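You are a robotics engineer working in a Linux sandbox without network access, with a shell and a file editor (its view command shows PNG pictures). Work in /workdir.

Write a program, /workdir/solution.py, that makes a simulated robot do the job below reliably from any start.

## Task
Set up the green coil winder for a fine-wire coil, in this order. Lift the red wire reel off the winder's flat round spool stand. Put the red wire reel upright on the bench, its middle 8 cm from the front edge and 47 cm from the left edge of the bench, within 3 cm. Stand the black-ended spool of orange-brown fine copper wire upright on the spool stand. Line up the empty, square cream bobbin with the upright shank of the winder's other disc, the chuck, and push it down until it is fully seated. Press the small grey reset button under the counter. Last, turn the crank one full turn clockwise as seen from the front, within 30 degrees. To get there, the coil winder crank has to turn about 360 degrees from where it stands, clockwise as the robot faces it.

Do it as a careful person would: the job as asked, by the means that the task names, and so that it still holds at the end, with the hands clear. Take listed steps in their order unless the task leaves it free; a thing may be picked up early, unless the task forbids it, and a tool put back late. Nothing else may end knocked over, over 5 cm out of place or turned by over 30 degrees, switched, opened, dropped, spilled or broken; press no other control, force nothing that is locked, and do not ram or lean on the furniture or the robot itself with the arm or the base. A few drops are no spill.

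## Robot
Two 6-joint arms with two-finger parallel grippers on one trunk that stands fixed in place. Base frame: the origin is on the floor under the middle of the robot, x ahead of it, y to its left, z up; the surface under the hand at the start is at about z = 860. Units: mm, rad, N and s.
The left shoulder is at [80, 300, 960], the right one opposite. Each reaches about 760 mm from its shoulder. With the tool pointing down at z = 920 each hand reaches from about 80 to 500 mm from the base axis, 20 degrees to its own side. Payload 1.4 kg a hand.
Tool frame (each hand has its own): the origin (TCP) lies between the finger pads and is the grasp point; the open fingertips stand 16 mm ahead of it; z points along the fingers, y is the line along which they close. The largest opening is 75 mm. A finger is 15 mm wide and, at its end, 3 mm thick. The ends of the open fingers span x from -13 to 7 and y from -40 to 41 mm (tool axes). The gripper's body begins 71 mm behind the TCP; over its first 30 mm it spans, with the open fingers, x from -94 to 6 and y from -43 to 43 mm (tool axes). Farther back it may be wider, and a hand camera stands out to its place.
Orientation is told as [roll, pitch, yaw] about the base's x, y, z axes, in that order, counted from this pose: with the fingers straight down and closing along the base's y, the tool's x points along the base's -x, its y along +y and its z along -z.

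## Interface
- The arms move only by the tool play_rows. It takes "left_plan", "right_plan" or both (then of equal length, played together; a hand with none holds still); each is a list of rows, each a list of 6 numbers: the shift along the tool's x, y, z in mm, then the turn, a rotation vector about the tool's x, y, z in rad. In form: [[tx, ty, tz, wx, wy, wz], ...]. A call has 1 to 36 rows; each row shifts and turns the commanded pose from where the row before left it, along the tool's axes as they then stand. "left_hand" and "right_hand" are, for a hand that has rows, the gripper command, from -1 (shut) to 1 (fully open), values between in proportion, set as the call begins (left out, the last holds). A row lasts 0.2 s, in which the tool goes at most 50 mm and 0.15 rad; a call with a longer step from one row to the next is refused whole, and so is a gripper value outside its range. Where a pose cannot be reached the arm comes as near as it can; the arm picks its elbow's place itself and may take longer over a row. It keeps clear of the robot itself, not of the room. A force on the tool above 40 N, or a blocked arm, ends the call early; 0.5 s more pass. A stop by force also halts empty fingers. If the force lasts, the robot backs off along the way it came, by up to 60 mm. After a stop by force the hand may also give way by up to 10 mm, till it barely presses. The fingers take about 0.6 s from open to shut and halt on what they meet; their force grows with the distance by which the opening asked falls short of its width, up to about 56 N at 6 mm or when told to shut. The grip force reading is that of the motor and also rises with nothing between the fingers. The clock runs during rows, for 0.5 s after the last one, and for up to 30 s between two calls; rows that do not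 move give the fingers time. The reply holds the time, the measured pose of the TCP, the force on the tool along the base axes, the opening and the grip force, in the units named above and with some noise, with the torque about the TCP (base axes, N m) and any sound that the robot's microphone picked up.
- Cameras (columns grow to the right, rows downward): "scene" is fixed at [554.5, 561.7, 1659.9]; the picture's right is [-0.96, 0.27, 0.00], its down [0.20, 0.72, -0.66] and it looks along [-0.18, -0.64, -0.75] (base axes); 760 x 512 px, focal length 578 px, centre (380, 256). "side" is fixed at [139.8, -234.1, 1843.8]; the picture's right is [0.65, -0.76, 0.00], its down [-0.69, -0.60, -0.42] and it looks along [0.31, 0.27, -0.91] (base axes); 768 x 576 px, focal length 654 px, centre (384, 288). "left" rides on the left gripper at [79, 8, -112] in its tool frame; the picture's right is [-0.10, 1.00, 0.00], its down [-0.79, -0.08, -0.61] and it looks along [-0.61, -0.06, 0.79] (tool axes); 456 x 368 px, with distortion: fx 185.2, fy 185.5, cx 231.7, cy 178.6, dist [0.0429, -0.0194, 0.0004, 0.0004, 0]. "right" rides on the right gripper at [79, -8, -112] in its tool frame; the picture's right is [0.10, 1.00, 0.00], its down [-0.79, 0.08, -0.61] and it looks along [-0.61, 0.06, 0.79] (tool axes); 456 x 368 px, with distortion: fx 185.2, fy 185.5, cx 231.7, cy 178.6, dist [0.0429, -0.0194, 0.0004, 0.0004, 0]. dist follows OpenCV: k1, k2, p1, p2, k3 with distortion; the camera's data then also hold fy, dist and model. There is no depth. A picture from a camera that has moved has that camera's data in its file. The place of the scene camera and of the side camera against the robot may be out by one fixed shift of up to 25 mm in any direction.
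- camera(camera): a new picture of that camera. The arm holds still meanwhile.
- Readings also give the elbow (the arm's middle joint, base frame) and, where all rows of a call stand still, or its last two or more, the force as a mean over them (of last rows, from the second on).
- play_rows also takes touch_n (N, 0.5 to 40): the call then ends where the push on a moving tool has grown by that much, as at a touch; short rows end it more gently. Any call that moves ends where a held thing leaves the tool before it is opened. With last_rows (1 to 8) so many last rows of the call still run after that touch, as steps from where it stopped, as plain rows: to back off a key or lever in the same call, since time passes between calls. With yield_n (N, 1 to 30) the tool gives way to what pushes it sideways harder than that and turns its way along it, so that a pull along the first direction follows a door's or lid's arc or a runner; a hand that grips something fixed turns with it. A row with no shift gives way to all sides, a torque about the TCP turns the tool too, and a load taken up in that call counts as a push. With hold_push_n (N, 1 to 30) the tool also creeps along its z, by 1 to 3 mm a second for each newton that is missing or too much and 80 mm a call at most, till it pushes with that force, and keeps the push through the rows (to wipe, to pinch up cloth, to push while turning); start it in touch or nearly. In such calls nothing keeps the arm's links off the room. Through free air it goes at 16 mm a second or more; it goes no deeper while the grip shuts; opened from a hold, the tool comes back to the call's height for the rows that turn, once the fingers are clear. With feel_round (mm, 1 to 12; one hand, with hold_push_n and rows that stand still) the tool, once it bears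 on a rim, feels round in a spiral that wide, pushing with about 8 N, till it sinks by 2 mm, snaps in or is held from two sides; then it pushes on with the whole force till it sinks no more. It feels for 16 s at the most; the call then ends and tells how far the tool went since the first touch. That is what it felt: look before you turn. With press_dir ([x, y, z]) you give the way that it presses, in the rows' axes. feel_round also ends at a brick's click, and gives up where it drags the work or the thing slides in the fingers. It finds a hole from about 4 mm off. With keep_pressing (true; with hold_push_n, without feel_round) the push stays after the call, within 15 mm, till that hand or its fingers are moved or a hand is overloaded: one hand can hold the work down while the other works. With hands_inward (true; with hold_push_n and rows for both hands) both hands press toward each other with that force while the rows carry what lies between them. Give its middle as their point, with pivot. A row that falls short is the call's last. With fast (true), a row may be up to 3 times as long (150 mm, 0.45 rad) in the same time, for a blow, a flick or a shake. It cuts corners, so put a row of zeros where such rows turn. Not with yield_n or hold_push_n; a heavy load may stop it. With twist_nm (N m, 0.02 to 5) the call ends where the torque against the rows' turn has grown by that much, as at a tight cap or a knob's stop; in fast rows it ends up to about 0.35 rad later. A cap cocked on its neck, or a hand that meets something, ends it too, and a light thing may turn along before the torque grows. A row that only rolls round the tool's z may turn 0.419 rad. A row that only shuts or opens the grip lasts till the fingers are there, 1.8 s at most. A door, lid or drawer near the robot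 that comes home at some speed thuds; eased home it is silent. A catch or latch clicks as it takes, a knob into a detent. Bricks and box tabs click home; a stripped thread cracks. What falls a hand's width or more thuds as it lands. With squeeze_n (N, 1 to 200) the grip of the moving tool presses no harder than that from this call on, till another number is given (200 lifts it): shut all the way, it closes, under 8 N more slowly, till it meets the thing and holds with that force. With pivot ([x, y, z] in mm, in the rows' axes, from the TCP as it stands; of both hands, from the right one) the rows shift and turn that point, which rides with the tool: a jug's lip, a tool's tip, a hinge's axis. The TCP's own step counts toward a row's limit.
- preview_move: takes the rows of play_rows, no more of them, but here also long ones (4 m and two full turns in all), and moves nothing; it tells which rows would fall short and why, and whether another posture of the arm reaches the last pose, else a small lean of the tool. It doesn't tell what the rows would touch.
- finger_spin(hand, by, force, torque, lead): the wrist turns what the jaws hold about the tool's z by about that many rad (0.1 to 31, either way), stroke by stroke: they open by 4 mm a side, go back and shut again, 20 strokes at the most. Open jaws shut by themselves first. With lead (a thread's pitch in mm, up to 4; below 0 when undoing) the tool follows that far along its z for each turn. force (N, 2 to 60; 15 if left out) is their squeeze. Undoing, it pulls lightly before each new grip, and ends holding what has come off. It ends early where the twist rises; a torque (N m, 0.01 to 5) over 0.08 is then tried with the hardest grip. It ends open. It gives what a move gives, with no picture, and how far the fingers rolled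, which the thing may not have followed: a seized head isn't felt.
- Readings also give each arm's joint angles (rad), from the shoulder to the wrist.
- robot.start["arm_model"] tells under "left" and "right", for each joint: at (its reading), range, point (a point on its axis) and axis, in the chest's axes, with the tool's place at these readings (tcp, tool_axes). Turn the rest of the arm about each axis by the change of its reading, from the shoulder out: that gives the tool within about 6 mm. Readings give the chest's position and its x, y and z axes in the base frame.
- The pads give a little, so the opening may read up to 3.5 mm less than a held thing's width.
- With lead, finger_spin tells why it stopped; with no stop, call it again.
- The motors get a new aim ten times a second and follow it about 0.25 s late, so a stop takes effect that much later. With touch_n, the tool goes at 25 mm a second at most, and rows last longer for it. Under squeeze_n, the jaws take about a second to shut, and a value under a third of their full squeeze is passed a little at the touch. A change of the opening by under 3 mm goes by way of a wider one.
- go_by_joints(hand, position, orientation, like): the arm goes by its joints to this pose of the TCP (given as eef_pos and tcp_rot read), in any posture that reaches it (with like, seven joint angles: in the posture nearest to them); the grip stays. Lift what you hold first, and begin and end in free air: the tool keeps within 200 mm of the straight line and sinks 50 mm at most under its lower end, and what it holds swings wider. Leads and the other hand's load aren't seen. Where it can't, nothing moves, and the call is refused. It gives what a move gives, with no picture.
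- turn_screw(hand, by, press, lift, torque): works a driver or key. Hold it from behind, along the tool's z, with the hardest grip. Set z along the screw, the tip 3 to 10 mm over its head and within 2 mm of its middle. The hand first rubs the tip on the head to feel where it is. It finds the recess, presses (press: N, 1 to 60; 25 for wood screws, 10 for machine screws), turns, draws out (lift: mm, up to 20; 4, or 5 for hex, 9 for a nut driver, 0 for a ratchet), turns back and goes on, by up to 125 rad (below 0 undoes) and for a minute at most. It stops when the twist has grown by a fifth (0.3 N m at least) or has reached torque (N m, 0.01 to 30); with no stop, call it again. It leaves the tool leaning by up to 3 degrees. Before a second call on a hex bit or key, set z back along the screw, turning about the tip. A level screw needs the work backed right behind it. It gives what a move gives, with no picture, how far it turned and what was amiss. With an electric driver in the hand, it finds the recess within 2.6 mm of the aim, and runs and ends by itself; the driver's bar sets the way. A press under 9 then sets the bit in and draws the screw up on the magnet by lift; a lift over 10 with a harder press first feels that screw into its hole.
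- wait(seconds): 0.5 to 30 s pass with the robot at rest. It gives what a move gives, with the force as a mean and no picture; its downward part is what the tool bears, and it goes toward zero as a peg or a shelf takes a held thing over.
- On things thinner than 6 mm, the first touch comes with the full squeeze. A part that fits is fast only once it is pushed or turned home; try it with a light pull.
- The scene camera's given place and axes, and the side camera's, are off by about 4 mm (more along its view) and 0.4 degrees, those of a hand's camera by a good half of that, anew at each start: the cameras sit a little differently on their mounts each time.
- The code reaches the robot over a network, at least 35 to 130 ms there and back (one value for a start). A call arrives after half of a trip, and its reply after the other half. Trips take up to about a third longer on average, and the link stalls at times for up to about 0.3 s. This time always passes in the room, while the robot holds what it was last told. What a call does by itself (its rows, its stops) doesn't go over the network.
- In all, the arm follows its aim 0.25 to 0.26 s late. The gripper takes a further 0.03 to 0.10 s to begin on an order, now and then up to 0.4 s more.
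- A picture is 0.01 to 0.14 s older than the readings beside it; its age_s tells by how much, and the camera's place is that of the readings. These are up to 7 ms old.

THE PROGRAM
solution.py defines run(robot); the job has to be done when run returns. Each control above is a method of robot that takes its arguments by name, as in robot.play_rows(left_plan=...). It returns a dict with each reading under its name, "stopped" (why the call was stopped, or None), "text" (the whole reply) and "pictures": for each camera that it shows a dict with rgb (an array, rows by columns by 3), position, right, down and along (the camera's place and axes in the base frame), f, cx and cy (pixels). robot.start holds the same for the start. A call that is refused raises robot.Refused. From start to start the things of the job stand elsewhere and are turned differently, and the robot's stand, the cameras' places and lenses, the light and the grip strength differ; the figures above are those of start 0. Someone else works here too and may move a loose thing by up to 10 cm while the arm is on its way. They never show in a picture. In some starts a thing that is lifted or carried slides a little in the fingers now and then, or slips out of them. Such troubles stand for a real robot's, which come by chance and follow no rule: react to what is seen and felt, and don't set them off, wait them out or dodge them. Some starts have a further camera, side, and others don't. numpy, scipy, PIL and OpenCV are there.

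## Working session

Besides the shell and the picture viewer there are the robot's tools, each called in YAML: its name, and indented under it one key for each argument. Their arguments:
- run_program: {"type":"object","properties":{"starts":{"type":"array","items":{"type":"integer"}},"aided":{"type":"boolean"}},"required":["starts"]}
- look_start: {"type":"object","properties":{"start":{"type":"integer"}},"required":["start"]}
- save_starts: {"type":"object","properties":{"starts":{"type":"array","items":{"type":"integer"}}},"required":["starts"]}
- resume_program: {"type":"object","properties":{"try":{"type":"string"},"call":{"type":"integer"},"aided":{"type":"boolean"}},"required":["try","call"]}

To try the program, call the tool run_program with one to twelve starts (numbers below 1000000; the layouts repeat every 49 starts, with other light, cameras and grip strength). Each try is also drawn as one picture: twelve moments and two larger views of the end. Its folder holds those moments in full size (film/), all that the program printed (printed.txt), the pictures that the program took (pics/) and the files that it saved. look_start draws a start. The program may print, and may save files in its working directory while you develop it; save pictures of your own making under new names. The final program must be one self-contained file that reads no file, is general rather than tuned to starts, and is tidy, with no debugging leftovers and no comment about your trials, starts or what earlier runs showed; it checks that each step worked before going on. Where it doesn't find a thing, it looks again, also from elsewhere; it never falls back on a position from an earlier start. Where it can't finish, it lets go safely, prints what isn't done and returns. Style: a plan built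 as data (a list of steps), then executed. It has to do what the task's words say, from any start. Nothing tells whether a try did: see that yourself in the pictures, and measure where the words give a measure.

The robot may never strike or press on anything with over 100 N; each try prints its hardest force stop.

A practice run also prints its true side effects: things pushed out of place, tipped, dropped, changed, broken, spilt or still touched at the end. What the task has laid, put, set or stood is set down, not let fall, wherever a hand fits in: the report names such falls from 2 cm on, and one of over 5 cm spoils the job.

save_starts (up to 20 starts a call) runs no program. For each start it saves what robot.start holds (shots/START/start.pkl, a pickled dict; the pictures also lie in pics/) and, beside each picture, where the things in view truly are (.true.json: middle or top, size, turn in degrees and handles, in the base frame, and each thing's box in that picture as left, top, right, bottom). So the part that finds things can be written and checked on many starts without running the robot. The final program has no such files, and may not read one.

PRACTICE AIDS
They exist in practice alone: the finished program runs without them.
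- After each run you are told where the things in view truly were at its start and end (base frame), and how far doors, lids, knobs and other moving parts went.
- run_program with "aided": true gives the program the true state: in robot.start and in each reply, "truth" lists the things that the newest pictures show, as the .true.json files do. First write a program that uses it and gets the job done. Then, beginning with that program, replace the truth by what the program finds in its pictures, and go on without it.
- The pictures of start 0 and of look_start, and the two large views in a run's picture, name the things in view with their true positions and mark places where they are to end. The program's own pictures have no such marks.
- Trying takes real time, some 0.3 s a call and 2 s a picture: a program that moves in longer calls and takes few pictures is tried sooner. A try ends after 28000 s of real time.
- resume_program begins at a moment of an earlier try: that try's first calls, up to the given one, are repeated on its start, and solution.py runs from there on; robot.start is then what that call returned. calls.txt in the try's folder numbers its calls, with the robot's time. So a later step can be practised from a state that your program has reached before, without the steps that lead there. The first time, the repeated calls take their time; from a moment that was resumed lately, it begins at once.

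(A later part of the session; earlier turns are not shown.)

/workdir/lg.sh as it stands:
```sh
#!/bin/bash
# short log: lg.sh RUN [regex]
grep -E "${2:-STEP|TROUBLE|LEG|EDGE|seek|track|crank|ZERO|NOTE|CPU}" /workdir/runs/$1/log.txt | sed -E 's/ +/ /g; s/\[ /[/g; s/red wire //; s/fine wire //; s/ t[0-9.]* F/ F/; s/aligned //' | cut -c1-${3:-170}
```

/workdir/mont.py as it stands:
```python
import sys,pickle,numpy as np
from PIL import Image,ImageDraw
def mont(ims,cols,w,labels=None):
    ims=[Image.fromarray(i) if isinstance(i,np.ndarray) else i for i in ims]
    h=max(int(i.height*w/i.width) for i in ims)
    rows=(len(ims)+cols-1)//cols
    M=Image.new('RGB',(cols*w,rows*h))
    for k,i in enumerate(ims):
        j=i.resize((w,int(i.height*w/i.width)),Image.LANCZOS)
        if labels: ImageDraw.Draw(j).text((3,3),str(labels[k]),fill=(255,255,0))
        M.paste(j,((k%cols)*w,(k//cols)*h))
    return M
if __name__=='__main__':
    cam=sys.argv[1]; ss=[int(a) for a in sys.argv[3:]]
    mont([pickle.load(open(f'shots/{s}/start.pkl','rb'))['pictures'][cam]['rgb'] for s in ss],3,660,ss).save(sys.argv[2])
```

```bash
cd /workdir && cat src/h_hands.py
```

```text
# ---------------------------------------------------------------- looking and handling

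class Cell:
    """The robot at the bench: what it knows of the things, and how it handles them."""

    SURE, LIKELY = 0.5, 0.35
    LOOKOUTS = [(-230, 150, 170), (-230, -80, 170), (-90, 170, 190), (-130, -260, 190), (-40, -60, 260)]

    def __init__(self, robot):
        self.robot = robot
        self.arms = [Arm(robot, hand) for hand in ("left", "right")]
        self.room = Room(self.arms)
        self.level = np.mean([arm.reading.p[2] for arm in self.arms]) - 25
        self.fixed, self.goals = {}, {}
        self.crank_start = None

    # ---- moving about

    def home(self, arm):
        side = np.sign(arm.link.foot[1])
        return arm.base @ aimed(arm.link.foot + (210, 40 * side, 100), -30 * side, 45)

    def at_home(self, arm):
        return np.linalg.norm(arm.pose.p - self.home(arm).p) < 40

    def go_home(self, but=None):
        for arm in self.arms:
            if arm is not but and not self.at_home(arm):
                arm.follow(self.room.route(arm, self.home(arm)))

    def travel(self, arm, goal):
        """Go to a pose by a clear way; while the arm is unsure of itself, it looks on the way."""
        self.go_home(but=arm)
        path = self.room.route(arm, goal)
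        if arm.doubt(goal) > 5 and len(path.p) > 8:
            arm.follow(path[:int(0.65 * len(path.p))])
            self.check_hold(arm) if arm.held else arm.look(self.room.seen())
            path = self.room.route(arm, goal)
        arm.follow(path)

    def back_off(self, arm):
        """Draw the hand away from where it is, as far as there is reach for it."""
        away = UP * 40 if arm.held else standoff(arm.pose).p - arm.pose.p
        for share in (1.0, 0.5):
            if arm.room(arm.pose.moved(share * away)) > 3:
                return arm.slide(arm.pose.moved(share * away), 6, push=UP * (arm.held.weight if arm.held else 0))

    # ---- finding

    def picture(self, name):
        view = View(self.robot.camera(camera=name)["pictures"][name])
        view.pose = self.fixed.get(name, view.pose)
        return view

    def views(self):
        """Views of the bench: as the hands stand, with them out of the way, then from further places."""
        if not all(map(self.at_home, self.arms)):
            yield from map(self.picture, self.fixed)
            self.go_home()
        yield from map(self.picture, self.fixed)
        yield from (arm.look(self.room.seen()) for arm in self.arms)
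        for point in self.LOOKOUTS:
            heading, tilt = np.array(list(itertools.product((-30, 0, 30), (30, 45, 60, 75)))).T
            poses = aimed(np.array(point, float), heading, tilt)
            try:
                arm, k = self.room.easiest(poses[:, None], tilt / 20 + np.abs(heading) / 30, 75)
                self.travel(arm, poses[k])
            except Trouble:
                continue
            yield arm.look(self.room.seen())

    def seek(self, things, views):
        """The likeliest place of each thing, from as many of the views as it takes to be sure."""
        room, best = self.room, {thing: (0.0, None) for thing in things}
        areas = [(STAND[2], (-100, -210), (100, 90)), (0, (room.front - 20, -500), (420, room.left + 20))]
        for view in views:
            for thing in things:
                if best[thing][0] < self.SURE:
                    found = [search(view, thing, *area, [(WINDER, Pose()), *room.seen(thing)]) for area in areas]
                    best[thing] = max(best[thing], *found, key=lambda pair: pair[0])
            if all(score >= self.SURE for score, _ in best.values()):
                break
        return {thing: place for thing, (score, place) in best.items() if score > self.LIKELY}

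    def find(self, views=()):
        """Look for the things whose places are not known."""
        missing = [thing for thing in THINGS if thing not in self.room.places and not self.holder(thing)]
        if missing:
            self.room.places.update(self.seek(missing, itertools.chain(views, self.views())))
        for thing in missing:
            if thing not in self.room.places:
                raise Trouble(f"the {thing.name} is not to be seen")

    def track(self, view, thing, place, slack):
        """The thing's pose near where it is expected, or None if it isn't there."""
        others = [(WINDER, Pose()), *self.room.seen(thing)]
        found = locate(view, thing.shape, place, slack, place(UP * thing.height * 0.7), others)
        shows = thing.square or likeness(view, thing, found, others) > 0.25
        return found.pose if shows and found.support > 0.42 and found.count > 25 else None

    def spot(self, arm, thing):
        """Look at a standing thing from the hand; tell whether it is still where it was noted."""
        noted, slack = self.room.places[thing], spread((6, 6, 3), (2, 2, 6 if thing.square else 0.1))
        place = self.track(arm.look(self.room.seen()), thing, noted, slack)
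        if place is None:
            del self.room.places[thing]
            return False
        self.room.places[thing] = place
        return np.linalg.norm(place.p - noted.p) < 12 and abs((place.yaw - noted.yaw + 45) % 90 - 45) < 10

    # ---- carrying

    def holder(self, thing):
        return next((arm for arm in self.arms if arm.held is thing), None)

    def check_grip(self, arm):
        if arm.held and abs(arm.width - arm.held.width) > 12:
            thing, arm.held = arm.held, None
            raise Trouble(f"the {thing.name} is not between the fingers")

    def check_hold(self, arm):
        """Feel and look for the thing in the hand, and note how it sits."""
        self.check_grip(arm)
        view = arm.look(self.room.seen(arm.held))
        outer = np.kron(np.eye(2), arm.pose.R)
        for size in (1, 3):
            slack = outer @ spread((3 * size, 1, 3 * size), (size, 4 * size, size)) @ outer.T
            place = self.track(view, arm.held, arm.pose @ arm.grip, slack)
            if place:
                arm.grip = arm.pose.inv @ place
                return
        raise Trouble(f"the {arm.held.name} does not show in the fingers")

    def approach(self, thing, goal):
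        """Bring an open hand before the thing, choosing anew whenever the thing is found elsewhere."""
        for _ in range(5):
            self.find()
            place, leg = self.room.places[thing], choose_leg(self.room, thing, goal)
            leg.arm.open_to(opening(thing, place, leg.take))
            self.travel(leg.arm, standoff(leg.grasp(thing, place)))
            if self.spot(leg.arm, thing):
                return leg
        raise Trouble(f"the {thing.name} is not where it seems to be")

    def pick(self, thing, leg):
        arm, places = leg.arm, self.room.places
        grasp = leg.grasp(thing, places[thing])
        arm.slide(standoff(grasp, 0.5))
        arm.settle(standoff(grasp, 0.5))
        arm.slide(grasp, 8)
        if not self.spot(arm, thing):
            raise Trouble(f"the {thing.name} moved as the hand came")
        arm.settle(leg.grasp(thing, places[thing]))
        arm.open_to(0, squeeze_n=40)
        gripped, place = arm.pose, places.pop(thing)
        arm.held, arm.grip = thing, gripped.inv @ standing(place.p, aim_of(gripped)[3])
        self.check_grip(arm)
        lifted = gripped.moved(UP * (Spot(place).rise + 4))
        arm.bear(UP * thing.weight)
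        arm.slide(lifted, 6, gripped)
        self.check_grip(arm)
        arm.weigh(lifted)

    def put(self, thing, leg):
        arm, goal = leg.arm, leg.goal

        def above(rise):
            return standing(goal.pose.p + UP * rise, leg.leave) @ arm.grip.inv

        self.travel(arm, above(goal.rise + 4))
        for _ in range(3):
            self.check_hold(arm)
            if arm.near(above(goal.rise + 4), 3):
                break
            arm.settle(above(goal.rise + 4))
        arm.slide(above(0), 4)
        arm.slide(above(0), start=above(0), push=-UP * goal.push)
        self.check_hold(arm)
        if not goal.holds(arm.pose @ arm.grip):
            raise Trouble(f"the {thing.name} does not go down into its place")
        arm.bear(0 * UP)
        self.room.places[thing], arm.held = arm.pose @ arm.grip, None
        arm.open_to(thing.width + 15)
        self.back_off(arm)
        self.spot(arm, thing)

    def carry(self, thing, goal):
        """Bring a thing to its spot, and see that it stands there."""
        self.goals[thing] = goal
        for _ in range(4):
            self.find()
            if thing in self.room.places and goal.holds(self.room.places[thing]):
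                return
            if not self.holder(thing):
                self.pick(thing, self.approach(thing, goal))
            self.check_hold(self.holder(thing))
            self.put(thing, choose_leg(self.room, thing, goal))
        raise Trouble(f"the {thing.name} does not stay in its place")

    # ---- the steps

    def survey(self):
        """Raise the hands, find the winder, and from then on reckon all places from it."""
        for arm in self.arms:
            if not self.at_home(arm):
                arm.slide(arm.pose.moved(UP * 100), 20)
                arm.slide(self.home(arm), 30)
        if not self.fixed:
            views = {name: self.picture(name) for name in ("scene", "side") if name in self.robot.start["pictures"]}
            fits = {name: find_winder(view, self.level) for name, view in views.items()}
            self.fixed = {name: f.pose.inv @ views[name].pose for name, f in fits.items() if f.support > 0.48}
            if not self.fixed:
                raise Trouble("the coil winder is not to be seen")
            best = max(fits.values(), key=lambda f: f.support)
            for arm in self.arms:
                arm.base = standing(best.pose.p, best.pose.yaw).inv
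        views = [*map(self.picture, self.fixed), *(arm.look() for arm in self.arms)]
        self.room.front = bench_edge(views, 0, np.arange(-110.0, -420, -1), np.arange(-450.0, 150, 6))
        self.room.left = bench_edge(views, 1, np.arange(110.0, 520), np.arange(self.room.front + 40, 350, 6))
        self.find(views)

    def put_on_bench(self, thing, from_front, from_left):
        self.carry(thing, Spot(Pose((self.room.front + from_front, self.room.left - from_left, 0)), within=18))

    def put_on_stand(self, thing):
        self.carry(thing, Spot(Pose(STAND), within=12))

    def seat_on_chuck(self, thing):
        self.carry(thing, Spot(Pose(CHUCK), within=7, push=6))

    def press_reset(self):
        """Press the button with the shut fingertips till it clicks."""
        heading, tilt = np.array(list(itertools.product((-20, -10, 0, 10, 20), (52, 58, 64)))).T
        ways = aimed(BUTTON + [[-70, 0, 4], [-30, 0, 4], [-14, 0, 4]], heading[:, None], tilt[:, None])
        arm, k = self.room.easiest(ways, (heading / 15) ** 2 + ((tilt - 58) / 10) ** 2, 0, [HOUSING])
        far, close, pressed = ways[k]
        arm.open_to(0, squeeze_n=20)
        self.travel(arm, far)
        arm.look()
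        arm.slide(close, 6)
        arm.look()
        arm.settle(close, 2)
        before = arm.clicks
        arm.slide(pressed, 4)
        for force in (3.0, 8.0):
            if arm.clicks == before:
                arm.slide(pressed, start=pressed, push=np.array([force, 0, 0]))
        clicked = arm.clicks > before
        arm.slide(far, 8, push=0 * UP)
        if not clicked:
            raise Trouble("the reset button did not click")

    def see_crank(self, arm, span):
        """Look for the crank within so many degrees of where it was noted."""
        angle = turned_to(arm.look(), CRANK, crank_at, self.room.crank + np.arange(-span, span + 1, 10))
        if angle is None:
            raise Trouble("the crank is not to be seen")
        self.room.crank = angle

    def turn_crank(self, by):
        """Turn the crank in strokes: the hand rolls with the handle, lets go, and rolls back."""
        room = self.room

        def on_handle(angle, upright):
            hand = aimed((crank_at(angle) @ Pose(CRANK_HANDLE)).p, 0, 65, angle - upright)
            return hand.moved(4 * hand.R[..., 2])

        def upright_for(angle):
            return 90 * np.floor((angle + 55) / 90)

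        circle = np.arange(0, 360, 15)
        arm, _ = room.easiest(on_handle(circle, upright_for(circle))[None], 0, 40, [CRANK])
        arm.open_to(42)
        self.travel(arm, standoff(on_handle(room.crank, upright_for(room.crank))))
        self.see_crank(arm, 40)
        if self.crank_start is None:
            self.crank_start = room.crank
        end = self.crank_start + by
        arm.slide(standoff(on_handle(room.crank, upright_for(room.crank)), 0.5))
        for _ in range(8):
            self.see_crank(arm, 10)
            if room.crank > end - 8:
                return self.back_off(arm)
            upright = upright_for(room.crank)
            arm.slide(on_handle(room.crank, upright), 20 if arm.width < 41 else 6)
            self.see_crank(arm, 10)
            arm.settle(on_handle(room.crank, upright), 3)
            arm.open_to(0, squeeze_n=40)
            if abs(arm.width - 2 * CRANK.parts[0].radius) > 5:
                raise Trouble("the fingers missed the crank's handle")
            stop = min(upright + 45, end)
            stroke = np.linspace(room.crank, stop, int((stop - room.crank) / 5) + 2)[1:]
            arm.follow(on_handle(stroke, upright))
            room.crank = stop
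            arm.open_to(40)
        raise Trouble("the crank does not follow the hand")

    def finish(self):
        """Take the hands clear, and bring back what has been moved from its place."""
        self.go_home()
        for thing, place in self.seek(THINGS, map(self.picture, self.fixed)).items():
            if np.linalg.norm(place.p - self.goals[thing].pose.p) > self.goals[thing].within + 10:
                self.room.places[thing] = place
                self.carry(thing, self.goals[thing])
        self.go_home()

    # ---- after trouble

    def recover(self):
        """Free the hands from whatever went wrong; one that still has its thing keeps it."""
        for arm in self.arms:
            with contextlib.suppress(Trouble):
                self.check_grip(arm)
            if self.fixed and not self.at_home(arm):
                with contextlib.suppress(Trouble):
                    if not arm.held:
                        arm.bear(0 * UP)
                        arm.open_to(arm.width + 20)
                    self.back_off(arm)

    def give_up(self):
        """Set down what is held, and take the hands clear."""
        for arm in self.arms:
            with contextlib.suppress(Trouble):
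                if arm.held:
                    self.put(arm.held, choose_leg(self.room, arm.held, Spot(Pose((self.room.front + 55, 0, 0)))))
        with contextlib.suppress(Trouble):
            if self.fixed:
                self.go_home()
```

```bash
cd /workdir && ./lg.sh 015_start3 "." 190 | sed -n 1,140p | grep -v "search#" | head -120
```

```text
STEP find the winder, the edges of the bench and the things
 l go 6 to [396.5 300. 985. -0.5 -0.1 0.4] miss [-0.6 0.1 -2.1] [0. 0.6 -0. ] F[-2.8 -0.7 -1.2] w75.0 g0.0 
 l go 8 to [269.9 340.1 1060. -30. 45. 0. ] miss [-0.4 1.6 -0.3] [-0. 0.1 0.1] F[1.2 0.3 1.2] w75.0 g0.2 
 r go 6 to [399.4 -302.4 984.6 0.1 0.5 -0.4] miss [-0.3 -0.4 0.2] [0. 0. 0.] F[-3.3 0. -1.3] w75.0 g0.1 
 r go 8 to [269.9 -339.9 1060. 30. 45. 0. ] miss [-2.8 2.2 -2.3] [0.2 0.5 0. ] F[1.2 -0.9 2.8] w75.0 g0.1 
 l look#5 True fix [0.2 10.4 2.9] [4.6 -1.2 -0.9] doubt 9.5
 r look#6 True fix [-2.8 4.7 -2.7] [3. 2.1 0.1] doubt 16.7
EDGE -216.0
EDGE 225.0
seek reel [-23.8 -134.1 123.6] yaw -0.0 lean 0.6 TRUE mid [-25. -134. 141.] yaw -60.0 tilt 0
seek spool [-141. 70.9 -0.5] yaw -0.0 lean 0.2 TRUE mid [-142. 71. 25.] yaw 108.0 tilt 0
seek bobbin [-56.7 129.9 0.3] yaw 2.2 lean 0.6 TRUE mid [-58. 130. 22.] yaw 2.0 tilt 0
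STEP put the reel on the bench
LEG reel left hand [-0. -0. 26. -0. 70. 0.] take -8 leave -8 cost 2.4 to [-136. -245. 0.]
 l open_to 74 F[0.4 -0.1 0.8] w75.0 g0.1
 l go 12 to [-211.4 -112.8 186.3 -15.2 61.1 1.5] miss [-0.3 1.4 0.3] [0.2 0.2 0.1] F[-4.7 -0.3 -2.5] w75.0 g0.1 
 l look#7 True fix [-7.7 -4.6 10.6] [-0.9 0.8 0.2] doubt 2.6
 l go 8 to [-79.8 -127. 185.1 -7.5 70. 0. ] miss [0.9 0.9 -0.6] [0.1 -0.1 -0.1] F[-3. 0.4 -0.1] w75.0 g0.1 
 l look#8 True fix [-0.8 -1.9 -2.1] [-0.2 0.1 -0.1] doubt 1.5
 track reel sup 0.74 n 93 like 0.70 mid [-24. -133.8 141.9] yaw 0.0 lean 0.7 moved [-0. 0.1 0.8] TRUE mid [-25. -134. 141.] yaw -60.0 tilt 0
 l go 4 to [-52. -130. 168.1 -7.5 70. 0. ] miss [-0.5 1.1 -2.8] [-0.1 0.2 0.1] F[-6.7 -1.1 -1.8] w75.0 g0.1 
 l go 1 to [-52. -130. 168.1 -7.5 70. 0. ] miss [0. 0.6 0.8] [-0.1 0.2 -0.1] F[-3.3 0.3 -1. ] w75.0 g0.1 
 l go 5 to [-24.1 -133.7 150.4 -7.5 70. 0. ] miss [0.2 -0.7 -2.6] [-0.2 0.2 0.1] F[-8.7 0.1 -2.1] w75.0 g0.0 
 l look#9 True fix [-0.4 -0.2 0.9] [-0.1 0. -0.1] doubt 1.0
 track reel sup 0.78 n 118 like 0.76 mid [-22.3 -133.8 142.3] yaw 0.0 lean 0.7 moved [1.5 -0.1 0.5] TRUE mid [-25. -134. 141.] yaw -60.0 tilt 0
 l go 1 to [-22.3 -133.7 150.8 -7.5 70. 0. ] miss [-0.3 -0.1 -2.5] [-0. 0.2 0.2] F[-6.6 0.1 -1.5] w75.0 g0.0 
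 l go 1 to [-22.3 -133.7 150.8 -7.5 70. 0. ] miss [-0.4 1.2 -1.4] [-0.1 0.2 0. ] F[-7.5 -0.8 -1.7] w75.0 g0.1 
 l open_to 0 F[-3.9 -0.9 0.3] w58.4 g36.1
 l go 1 to [-22.5 -135.2 151.8 -8.2 69.8 -0.2] miss [-0.8 -0.3 0.7] [0.1 0.4 -0.2] F[-3.8 0.2 -2.6] w58.4 g35.8 
 l go 6 to [-22.5 -135.2 183.8 -8.2 69.8 -0.2] miss [-4.2 1.4 -8.3] [0. 2.2 0.1] F[-7.9 -0.3 -3.7] w58.4 g36.3 
 l go 1 to [-22.5 -135.2 183.8 -8.2 69.8 -0.2] miss [-3.3 -0.7 -5.5] [-0.1 1.6 0.1] F[3.6 0.1 -1.5] w58.4 g36.2 
 l look#10 True fix [-0.4 -0.1 -0.4] [0. 0.2 -0.1] doubt 0.9
 track reel sup 0.77 n 105 like 0.76 mid [-25.9 -136. 168. ] yaw -8.2 lean 1.9 moved [0.4 -1.2 -0.4] TRUE mid [-28. -137. 167.] yaw -60.0 tilt 2
LEG reel left hand [-0.6 -0.2 27.3 -0. 69.8 0.1] take 0 leave -8 cost 0.0 to [-136. -245. 0.]
 l go 13 to [-136.6 -245.1 59.3 -7.5 69.8 0.1] miss [-3. -0.2 -3.7] [0.3 1.3 -0.4] F[-3. 1.5 -1. ] w58.4 g36.3 
 l look#11 True fix [-3.6 -1.2 0.8] [0.2 0. 0.4] doubt 1.7
 track reel sup 0.77 n 107 like 0.75 mid [-142.8 -246.4 46.6] yaw -7.5 lean 1.5 moved [-0. -0.2 0. ] TRUE mid [-143. -246. 45.] yaw -59.0 tilt 2
 l go 2 to [-136.7 -244.9 59.3 -7.5 69.9 0.1] miss [-1.4 1. -0.2] [0.2 1.1 0.1] F[-5.9 0.7 -0.8] w58.4 g36.6 
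 l look#12 True fix [-0.9 -1.5 0.6] [0.1 -0. 0. ] doubt 1.4
 track reel sup 0.74 n 102 like 0.72 mid [-138.6 -245.5 49.8] yaw -7.4 lean 1.1 moved [-0.1 -0. -0. ] TRUE mid [-140. -246. 48.] yaw -59.0 tilt 1
 l go 9 to [-136.6 -244.8 27.3 -7.5 69.9 0.1] miss [-1.6 -0.1 1.1] [0.2 0.7 0. ] F[0.4 -0.9 2.2] w58.4 g36.3 
 l go 1 to [-136.6 -244.8 27.3 -7.5 69.9 0.1] miss [-0.5 -0.5 -0.2] [0.1 0. 0. ] F[-1. -0.2 2.8] w58.4 g36.3 
 l look#13 False fix [-0.7 0.3 0.6] [-0. -0. 0.] doubt 2.0
 track reel sup 0.35 n 59 like 0.33 None TRUE mid [-137. -246. 18.] yaw -59.0 tilt 1
 track reel sup 0.50 n 95 like 0.46 mid [-121.1 -246.7 27.8] yaw -7.3 lean 7.0 moved [18.1 -1.5 10. ] TRUE mid [-137. -246. 18.] yaw -59.0 tilt 1
TROUBLE the reel does not go down into its place
 l go 7 to [-137.7 -245.1 67.7 -7.4 69.9 0.1] miss [-4.7 0.9 -8.8] [0.4 2. -0.1] F[-0.3 -0.1 -4.9] w58.4 g36.6 
 l look#14 True fix [-0.9 -0.4 0.1] [0. 0. 0.] doubt 1.3
 track reel sup 0.54 n 76 like 0.51 mid [-129.9 -245.8 53.8] yaw -7.4 lean 9.9 moved [-1.7 0.3 -4.5] TRUE mid [-144. -244. 47.] yaw -60.0 tilt 2
LEG reel left hand [-12.4 -0.4 25. -0.1 58. -0.9] take 0 leave -8 cost 0.1 to [-136. -245. 0.]
 l go 3 to [-148.3 -243.8 57. -7.6 58. -0.9] miss [-5.6 0.5 -7.4] [0.4 1.7 -0.3] F[-5.9 1.4 -2.2] w58.4 g36.8 
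 l look#15 True fix [-1.2 -0.5 1.5] [0.2 -0.1 0.1] doubt 1.6
 track reel sup 0.52 n 71 like 0.50 mid [-143.5 -245. 45.9] yaw -7.7 lean 1.6 moved [-0.5 -0.2 2.7] TRUE mid [-157. -243. 41.] yaw -61.0 tilt 14
 l go 3 to [-147.7 -243.8 54.3 -7.6 57.9 -0.5] miss [-3.8 0.9 -5.2] [0.2 1.5 0. ] F[-3.6 0.1 -1. ] w58.4 g36.5 
 l go 2 to [-147.7 -243.8 54.3 -7.6 57.9 -0.5] miss [-2.6 -0.6 -3.2] [0.3 0.9 -0.3] F[2.3 -1.2 -1.5] w58.4 g36.6 
 l go 2 to [-147.7 -243.8 54.3 -7.6 57.9 -0.5] miss [-1.6 0.7 -2.3] [0. 0.6 0.4] F[3. -1. -2.9] w58.4 g35.9 
 l look#16 True fix [-0.6 -0.1 0.1] [0. 0. -0.1] doubt 1.4
 track reel sup 0.56 n 74 like 0.54 mid [-139.5 -244.1 47.4] yaw -7.2 lean 0.2 moved [-1. 0.2 0.3] TRUE mid [-152. -242. 42.] yaw -60.0 tilt 13
 l go 2 to [-146.4 -244. 54.2 -7.6 57.1 -0.7] miss [-1.5 1.1 -0.8] [0.2 0.4 -0. ] F[-5. 0.6 -1.7] w58.4 g35.7 
 l look#17 True fix [-1.1 0.2 0.6] [0. -0. 0.2] doubt 1.4
 track reel sup 0.56 n 77 like 0.52 mid [-138.7 -243.7 47.1] yaw -7.3 lean 1.1 moved [0.3 0.2 -2.1] TRUE mid [-150. -241. 44.] yaw -60.0 tilt 13
 l go 2 to [-146.1 -243.9 56.5 -7.6 55.9 -1.2] miss [-1.7 2. -1.8] [-0.1 0.4 -0.1] F[-4.8 1.2 -2.5] w58.4 g36.5 
 l go 1 to [-146.1 -243.9 56.5 -7.6 55.9 -1.2] miss [1.3 -0.1 0.8] [0.2 -0. 0.1] F[-4.4 0.3 -3. ] w58.4 g36.4 
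 l go 9 to [-146.1 -243.9 24.5 -7.6 55.9 -1.2] miss [3.5 0.1 7.9] [-0.1 -1. 0.3] F[-1.8 0.9 1. ] w58.4 g35.9 
 l go 1 to [-146.1 -243.9 24.5 -7.6 55.9 -1.2] miss [3.9 0. 7.1] [-0.1 -1.5 0.3] F[-4.1 0.7 2.6] w58.4 g36.1 
 l look#18 True fix [-0.1 0.6 1.8] [0.1 -0.1 -0.1] doubt 1.4
 track reel sup 0.59 n 81 like 0.56 mid [-130.7 -244.5 26.3] yaw -7.3 lean 0.5 moved [0.9 -0.1 -0.4] TRUE mid [-143. -241. 23.] yaw -60.0 tilt 12
TROUBLE the reel does not go down into its place
 l go 7 to [-142.3 -243.3 73.4 -7.4 57.4 -1. ] miss [-2.6 0.1 -4.5] [0.2 1.4 -0.1] F[0.1 0.5 -5. ] w58.4 g36.1 
 l look#19 True fix [-0.9 1.2 0. ] [0. 0. 0.2] doubt 1.4
 track reel sup 0.50 n 72 like 0.47 mid [-136.3 -243.2 61. ] yaw -7.2 lean 1.7 moved [-2.1 0.1 -0.5] TRUE mid [-147. -240. 58.] yaw -60.0 tilt 14
LEG reel left hand [-9.8 0. 25.1 -0.1 57.6 -1.5] take 0 leave -8 cost 0.1 to [-136. -245. 0.]
 l go 2 to [-145.7 -243.7 57.1 -7.6 57.6 -1.5] miss [-3.4 -0. -2.6] [0.2 1.2 0. ] F[0.2 0.2 0.1] w58.4 g36.2 
 l look#20 True fix [-0.5 0.6 1. ] [0. -0.1 0. ] doubt 1.4
 track reel sup 0.57 n 81 like 0.54 mid [-139.8 -244.3 48.3] yaw -7.4 lean 0.5 moved [0.6 0.2 0.7] TRUE mid [-151. -241. 45.] yaw -60.0 tilt 13
 l go 2 to [-145.8 -243.8 56.7 -7.6 56.4 -1.9] miss [-3.7 1.2 -4.7] [0.2 1.2 0.1] F[-7.3 0.6 -1.8] w58.4 g36.7 
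 l go 2 to [-145.8 -243.8 56.7 -7.6 56.4 -1.9] miss [-0.7 -1.4 0.3] [0.1 0.4 -0.4] F[-4.1 0.9 -2.2] w58.4 g36.5 
 l look#21 True fix [-1.1 0. -0.2] [-0. -0.1 0.2] doubt 1.4
 track reel sup 0.57 n 80 like 0.54 mid [-137.8 -246.5 49.8] yaw -7.7 lean 0.3 moved [0.1 0. 0.3] TRUE mid [-149. -244. 46.] yaw -61.0 tilt 14
 l go 9 to [-145.7 -243.7 24.5 -7.6 55.9 -2.2] miss [3. -1.1 8.8] [-0.1 -1. -0.1] F[0. 0.1 1.8] w58.4 g36.2 
 l go 1 to [-145.7 -243.7 24.5 -7.6 55.9 -2.2] miss [4.2 -1. 7.7] [-0.3 -1.9 -0. ] F[-1. 0.9 3.2] w58.4 g35.9 
 l look#22 True fix [-0. -0.7 1.3] [0.1 -0. -0.1] doubt 1.5
 track reel sup 0.62 n 78 like 0.60 mid [-135.8 -246.1 26.9] yaw -7.8 lean 5.7 moved [-6.6 0.6 0.1] TRUE mid [-143. -246. 23.] yaw -61.0 tilt 12
TROUBLE the reel does not go down into its place
 l go 7 to [-141.5 -245.4 73.5 -7.8 57.9 -2.2] miss [-2.3 0.1 -5.3] [0.2 1.4 -0.1] F[2.3 0.4 -4. ] w58.4 g36.5 
 l look#23 True fix [-1. -0.1 -0.4] [-0. 0.1 0.1] doubt 1.4
 track reel sup 0.59 n 80 like 0.58 mid [-141. -245.6 60. ] yaw -7.8 lean 10.2 moved [-2.6 0.4 -0.9] TRUE mid [-147. -244. 57.] yaw -61.0 tilt 14
LEG reel left hand [-5.1 -0.5 24.5 -0.1 66.4 -0.5] take 0 leave -8 cost 0.0 to [-136. -245. 0.]
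 l go 4 to [-141.1 -244.9 56.5 -7.6 66.4 -0.5] miss [-4.2 0.5 -4.4] [0.4 1.4 -0.2] F[0.3 0.5 0.4] w58.4 g35.7 
 l look#24 True fix [-0.5 1.2 -0.2] [0. 0. 0.1] doubt 1.5
 track reel sup 0.64 n 88 like 0.63 mid [-143.4 -242.8 44.3] yaw -7.6 lean 0.7 moved [-2.3 0.2 -0.5] TRUE mid [-146. -242. 41.] yaw -60.0 tilt 5
 l go 3 to [-138.5 -245.4 57.1 -7.6 65.4 0.2] miss [-4.1 1.1 -6.1] [0.1 1.8 -0.3] F[-5.1 1.3 -2.1] w58.4 g36.2 
 l go 2 to [-138.5 -245.4 57.1 -7.6 65.4 0.2] miss [-2. -0.1 -3.1] [0.4 0.9 -0.1] F[-4.4 2.1 -1.6] w58.4 g35.8 
 l go 2 to [-138.5 -245.4 57.1 -7.6 65.4 0.2] miss [-0.5 0.9 -1. ] [-0.1 0.1 0.2] F[1.6 -0.7 -1.1] w58.4 g36.6 
 l look#25 True fix [-0.9 -0.6 0.4] [-0. -0.1 0. ] doubt 1.3
 track reel sup 0.65 n 88 like 0.63 mid [-137.5 -244.5 48.9] yaw -7.2 lean 0.5 moved [-0.1 0.1 0. ] TRUE mid [-140. -245. 45.] yaw -59.0 tilt 4
TROUBLE the left arm was stopped: stopped in row 10 (left hand): the held thing left the tool; the commanded pose is now the measured one
TROUBLE the reel is not between the fingers
 l go 1 to [-128.6 -249.1 47.2 -7.6 69.5 -0. ] miss [0.3 1.4 0. ] [-0. -0.1 0.1] F[-0.4 0.1 -0.1] w0.3 g16.2 
 l open_to 20 F[0.7 0.6 0. ] w20.0 g0.0
 l go 12 to [-184.1 -240.4 83.1 -7.5 69.6 -0. ] miss [0. 0.4 -3. ] [0.3 0.2 0.2] F[3.2 1.2 -1.3] w20.0 g0.1 
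seek reel [-140.2 -245.7 0.1] yaw -0.0 lean 0.5 TRUE mid [-142. -245. 17.] yaw -58.0 tilt 0
STEP stand the spool on the spool stand
LEG spool left hand [0. -0. 37. -0. 75. 0.] take 8 leave 0 cost 3.5 to [20. -135. 124.]
 l open_to 75 F[1.9 -0.3 -0.4] w75.2 g0.1
 l go 16 to [-198.3 63.3 67.1 7.5 75. 0. ] miss [-2.1 0.9 -3.3] [-0.1 0.6 0.2] F[-1.1 -1. 1.5] w75.2 g0.1 
 l look#27 True fix [-0.4 0.1 -0.1] [-0.3 0. 0.1] doubt 1.9
 track spool sup 0.83 n 115 like 0.77 mid [-141.5 72.4 26.7] yaw -0.0 lean 0.4 moved [-0.7 1.4 2.2] TRUE mid [-142. 71. 25.] yaw 108.0 tilt 0
 l go 4 to [-170.2 68.6 54. 7.5 75. 0. ] miss [-0.6 1.5 -0.6] [0.1 0.2 0.2] F[-4.1 -1.4 0.8] w75.2 g0.0 
 l go 5 to [-141.5 72.4 38.7 7.5 75. 0. ] miss [-2.4 1.7 -1.1] [0.1 0.4 0.1] F[-4.8 -1.7 1.5] w75.2 g0.0 
 l look#28 False fix [-0.6 0.3 0.3] [-0. 0. 0.1] doubt 2.3
 track spool sup 0.46 n 95 like 0.42 mid [-139.2 70.6 28.1] yaw -0.0 lean 2.4 moved [1.8 -2.5 1.4] TRUE mid [-142. 71. 25.] yaw 108.0 tilt 0
 l go 2 to [-138.9 70.9 40.1 7.5 75. 0. ] miss [-1.2 0.8 -1.1] [0.1 0.4 -0. ] F[-3.9 -2.4 1.7] w75.2 g0.1 
 l open_to 0 F[-3.9 -1.1 0.9] w61.7 g36.6
 l go 1 to [-139.8 71.8 39. 7.7 74.7 0.2] miss [1.1 0.7 1.5] [-0.1 0.4 -0.1] F[-1. -0.9 -3.3] w62.0 g36.3 
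 l go 6 to [-139.8 71.8 71. 7.7 74.7 0.2] miss [-0.2 -1.3 2.8] [-0.2 0.6 -0. ] F[0.3 -0.8 -4.8] w62.0 g36.3 
 l go 1 to [-139.8 71.8 71. 7.7 74.7 0.2] miss [-2.5 0.2 0.1] [-0.4 0.8 -0.1] F[0.1 -0.9 -0.8] w62.0 g35.7 
 l look#29 True fix [-1.2 0. -0.4] [-0. -0. 0.1] doubt 1.5
 track spool sup 0.82 n 138 like 0.76 mid [-144.1 71.6 58.2] yaw 7.7 lean 1.7 moved [-0.7 1.7 -1.6] TRUE mid [-144. 71. 56.] yaw 108.0 tilt 1
LEG spool left hand [0.3 0.4 37.5 0. 75.5 -0.1] take 0 leave 0 cost 2.0 to [20. -135. 124.]
```

```bash
cd /workdir && cat pm.py t14.py dev.py && python pm.py 015_start3 3 520 12 13 14 18 27 28
```

```text
import sys
from mont import mont
from PIL import Image
d=sys.argv[1];cols=int(sys.argv[2]);w=int(sys.argv[3])
import glob
fs=sorted(f for f in glob.glob(f'runs/{d}/pics/*.png') if not f.split('/')[-1].startswith('000'))
ims=[];lab=[]
for k in sys.argv[4:]:
    f=fs[int(k)-1];im=Image.open(f).convert('RGB')
    if 'left' in f or 'right' in f: im=im.rotate(180)
    ims.append(im);lab.append(f'#{k} '+f.split('/')[-1])
mont(ims,cols,w,lab).save('v/a.png')
from dev import *
TH={t.name:t for t in (REEL,SPOOL,BOBBIN)}
def unpack(t):
    rgb,free,p,R,focal,centre,lens=t
    v=View(dict(rgb=rgb,right=R[:,0],down=R[:,1],along=R[:,2],position=p,f=focal[0],fy=focal[1],cx=centre[0]+.5,cy=centre[1]+.5,dist=lens));v.free=free.astype(np.float32);return v
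def load(pattern,kind):
    for f in sorted(glob.glob(f'/workdir/runs/{pattern}/views.pkl')):
        for d in pickle.load(open(f,'rb')):
            if isinstance(d,dict) and d['kind']==kind: d['run']=f.split('/')[-2];d['v']=unpack(d['view']);yield d
def crop(v,th,pose,sc=4,draw=True,half=62,img=None):
    c=v.project(pose(UP*th.height/2));im=big((v.rgb if img is None else img).astype(np.uint8),sc)
    if draw: dots(im,v.project(visible_edges(v,th.shape,pose,[(WINDER,Pose())])[0]),(255,0,0),sc,1.2)
    x,y=np.clip(c,half,[456-half,368-half]).astype(int);return im[(y-half)*sc:(y+half)*sc,(x-half)*sc:(x+half)*sc][::-1,::-1]
import pickle,glob,os,sys,time
for _f in sorted(glob.glob('/workdir/src/*.py')): exec(compile(open(_f).read(),_f,'exec'),globals())
from tab import truth
from mont import mont
np.set_printoptions(precision=2,suppress=True,linewidth=200)
def shot(s): return pickle.load(open(f'/workdir/shots/{s}/start.pkl','rb'))
def worigin(T): return np.array(T['winder chuck']['top'])-[0,0,127]
def dots(im,uv,col=(255,255,0),sc=1,r=1):
    for u in (np.asarray(uv)+.5)*sc-.5:
        if np.isfinite(u).all() and abs(u).max()<1e4: cv2.circle(im,(int(u[0]*16),int(u[1]*16)),int(r*16),col,-1,cv2.LINE_AA,4)
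    return im
def big(rgb,sc): return cv2.resize(rgb,None,fx=sc,fy=sc,interpolation=cv2.INTER_CUBIC)
def toolpose(rd,h): return Pose(rd[h+'_eef_pos'],Rotation.from_euler('xyz',rd[h+'_tcp_rot']).as_matrix()@DOWN)
```

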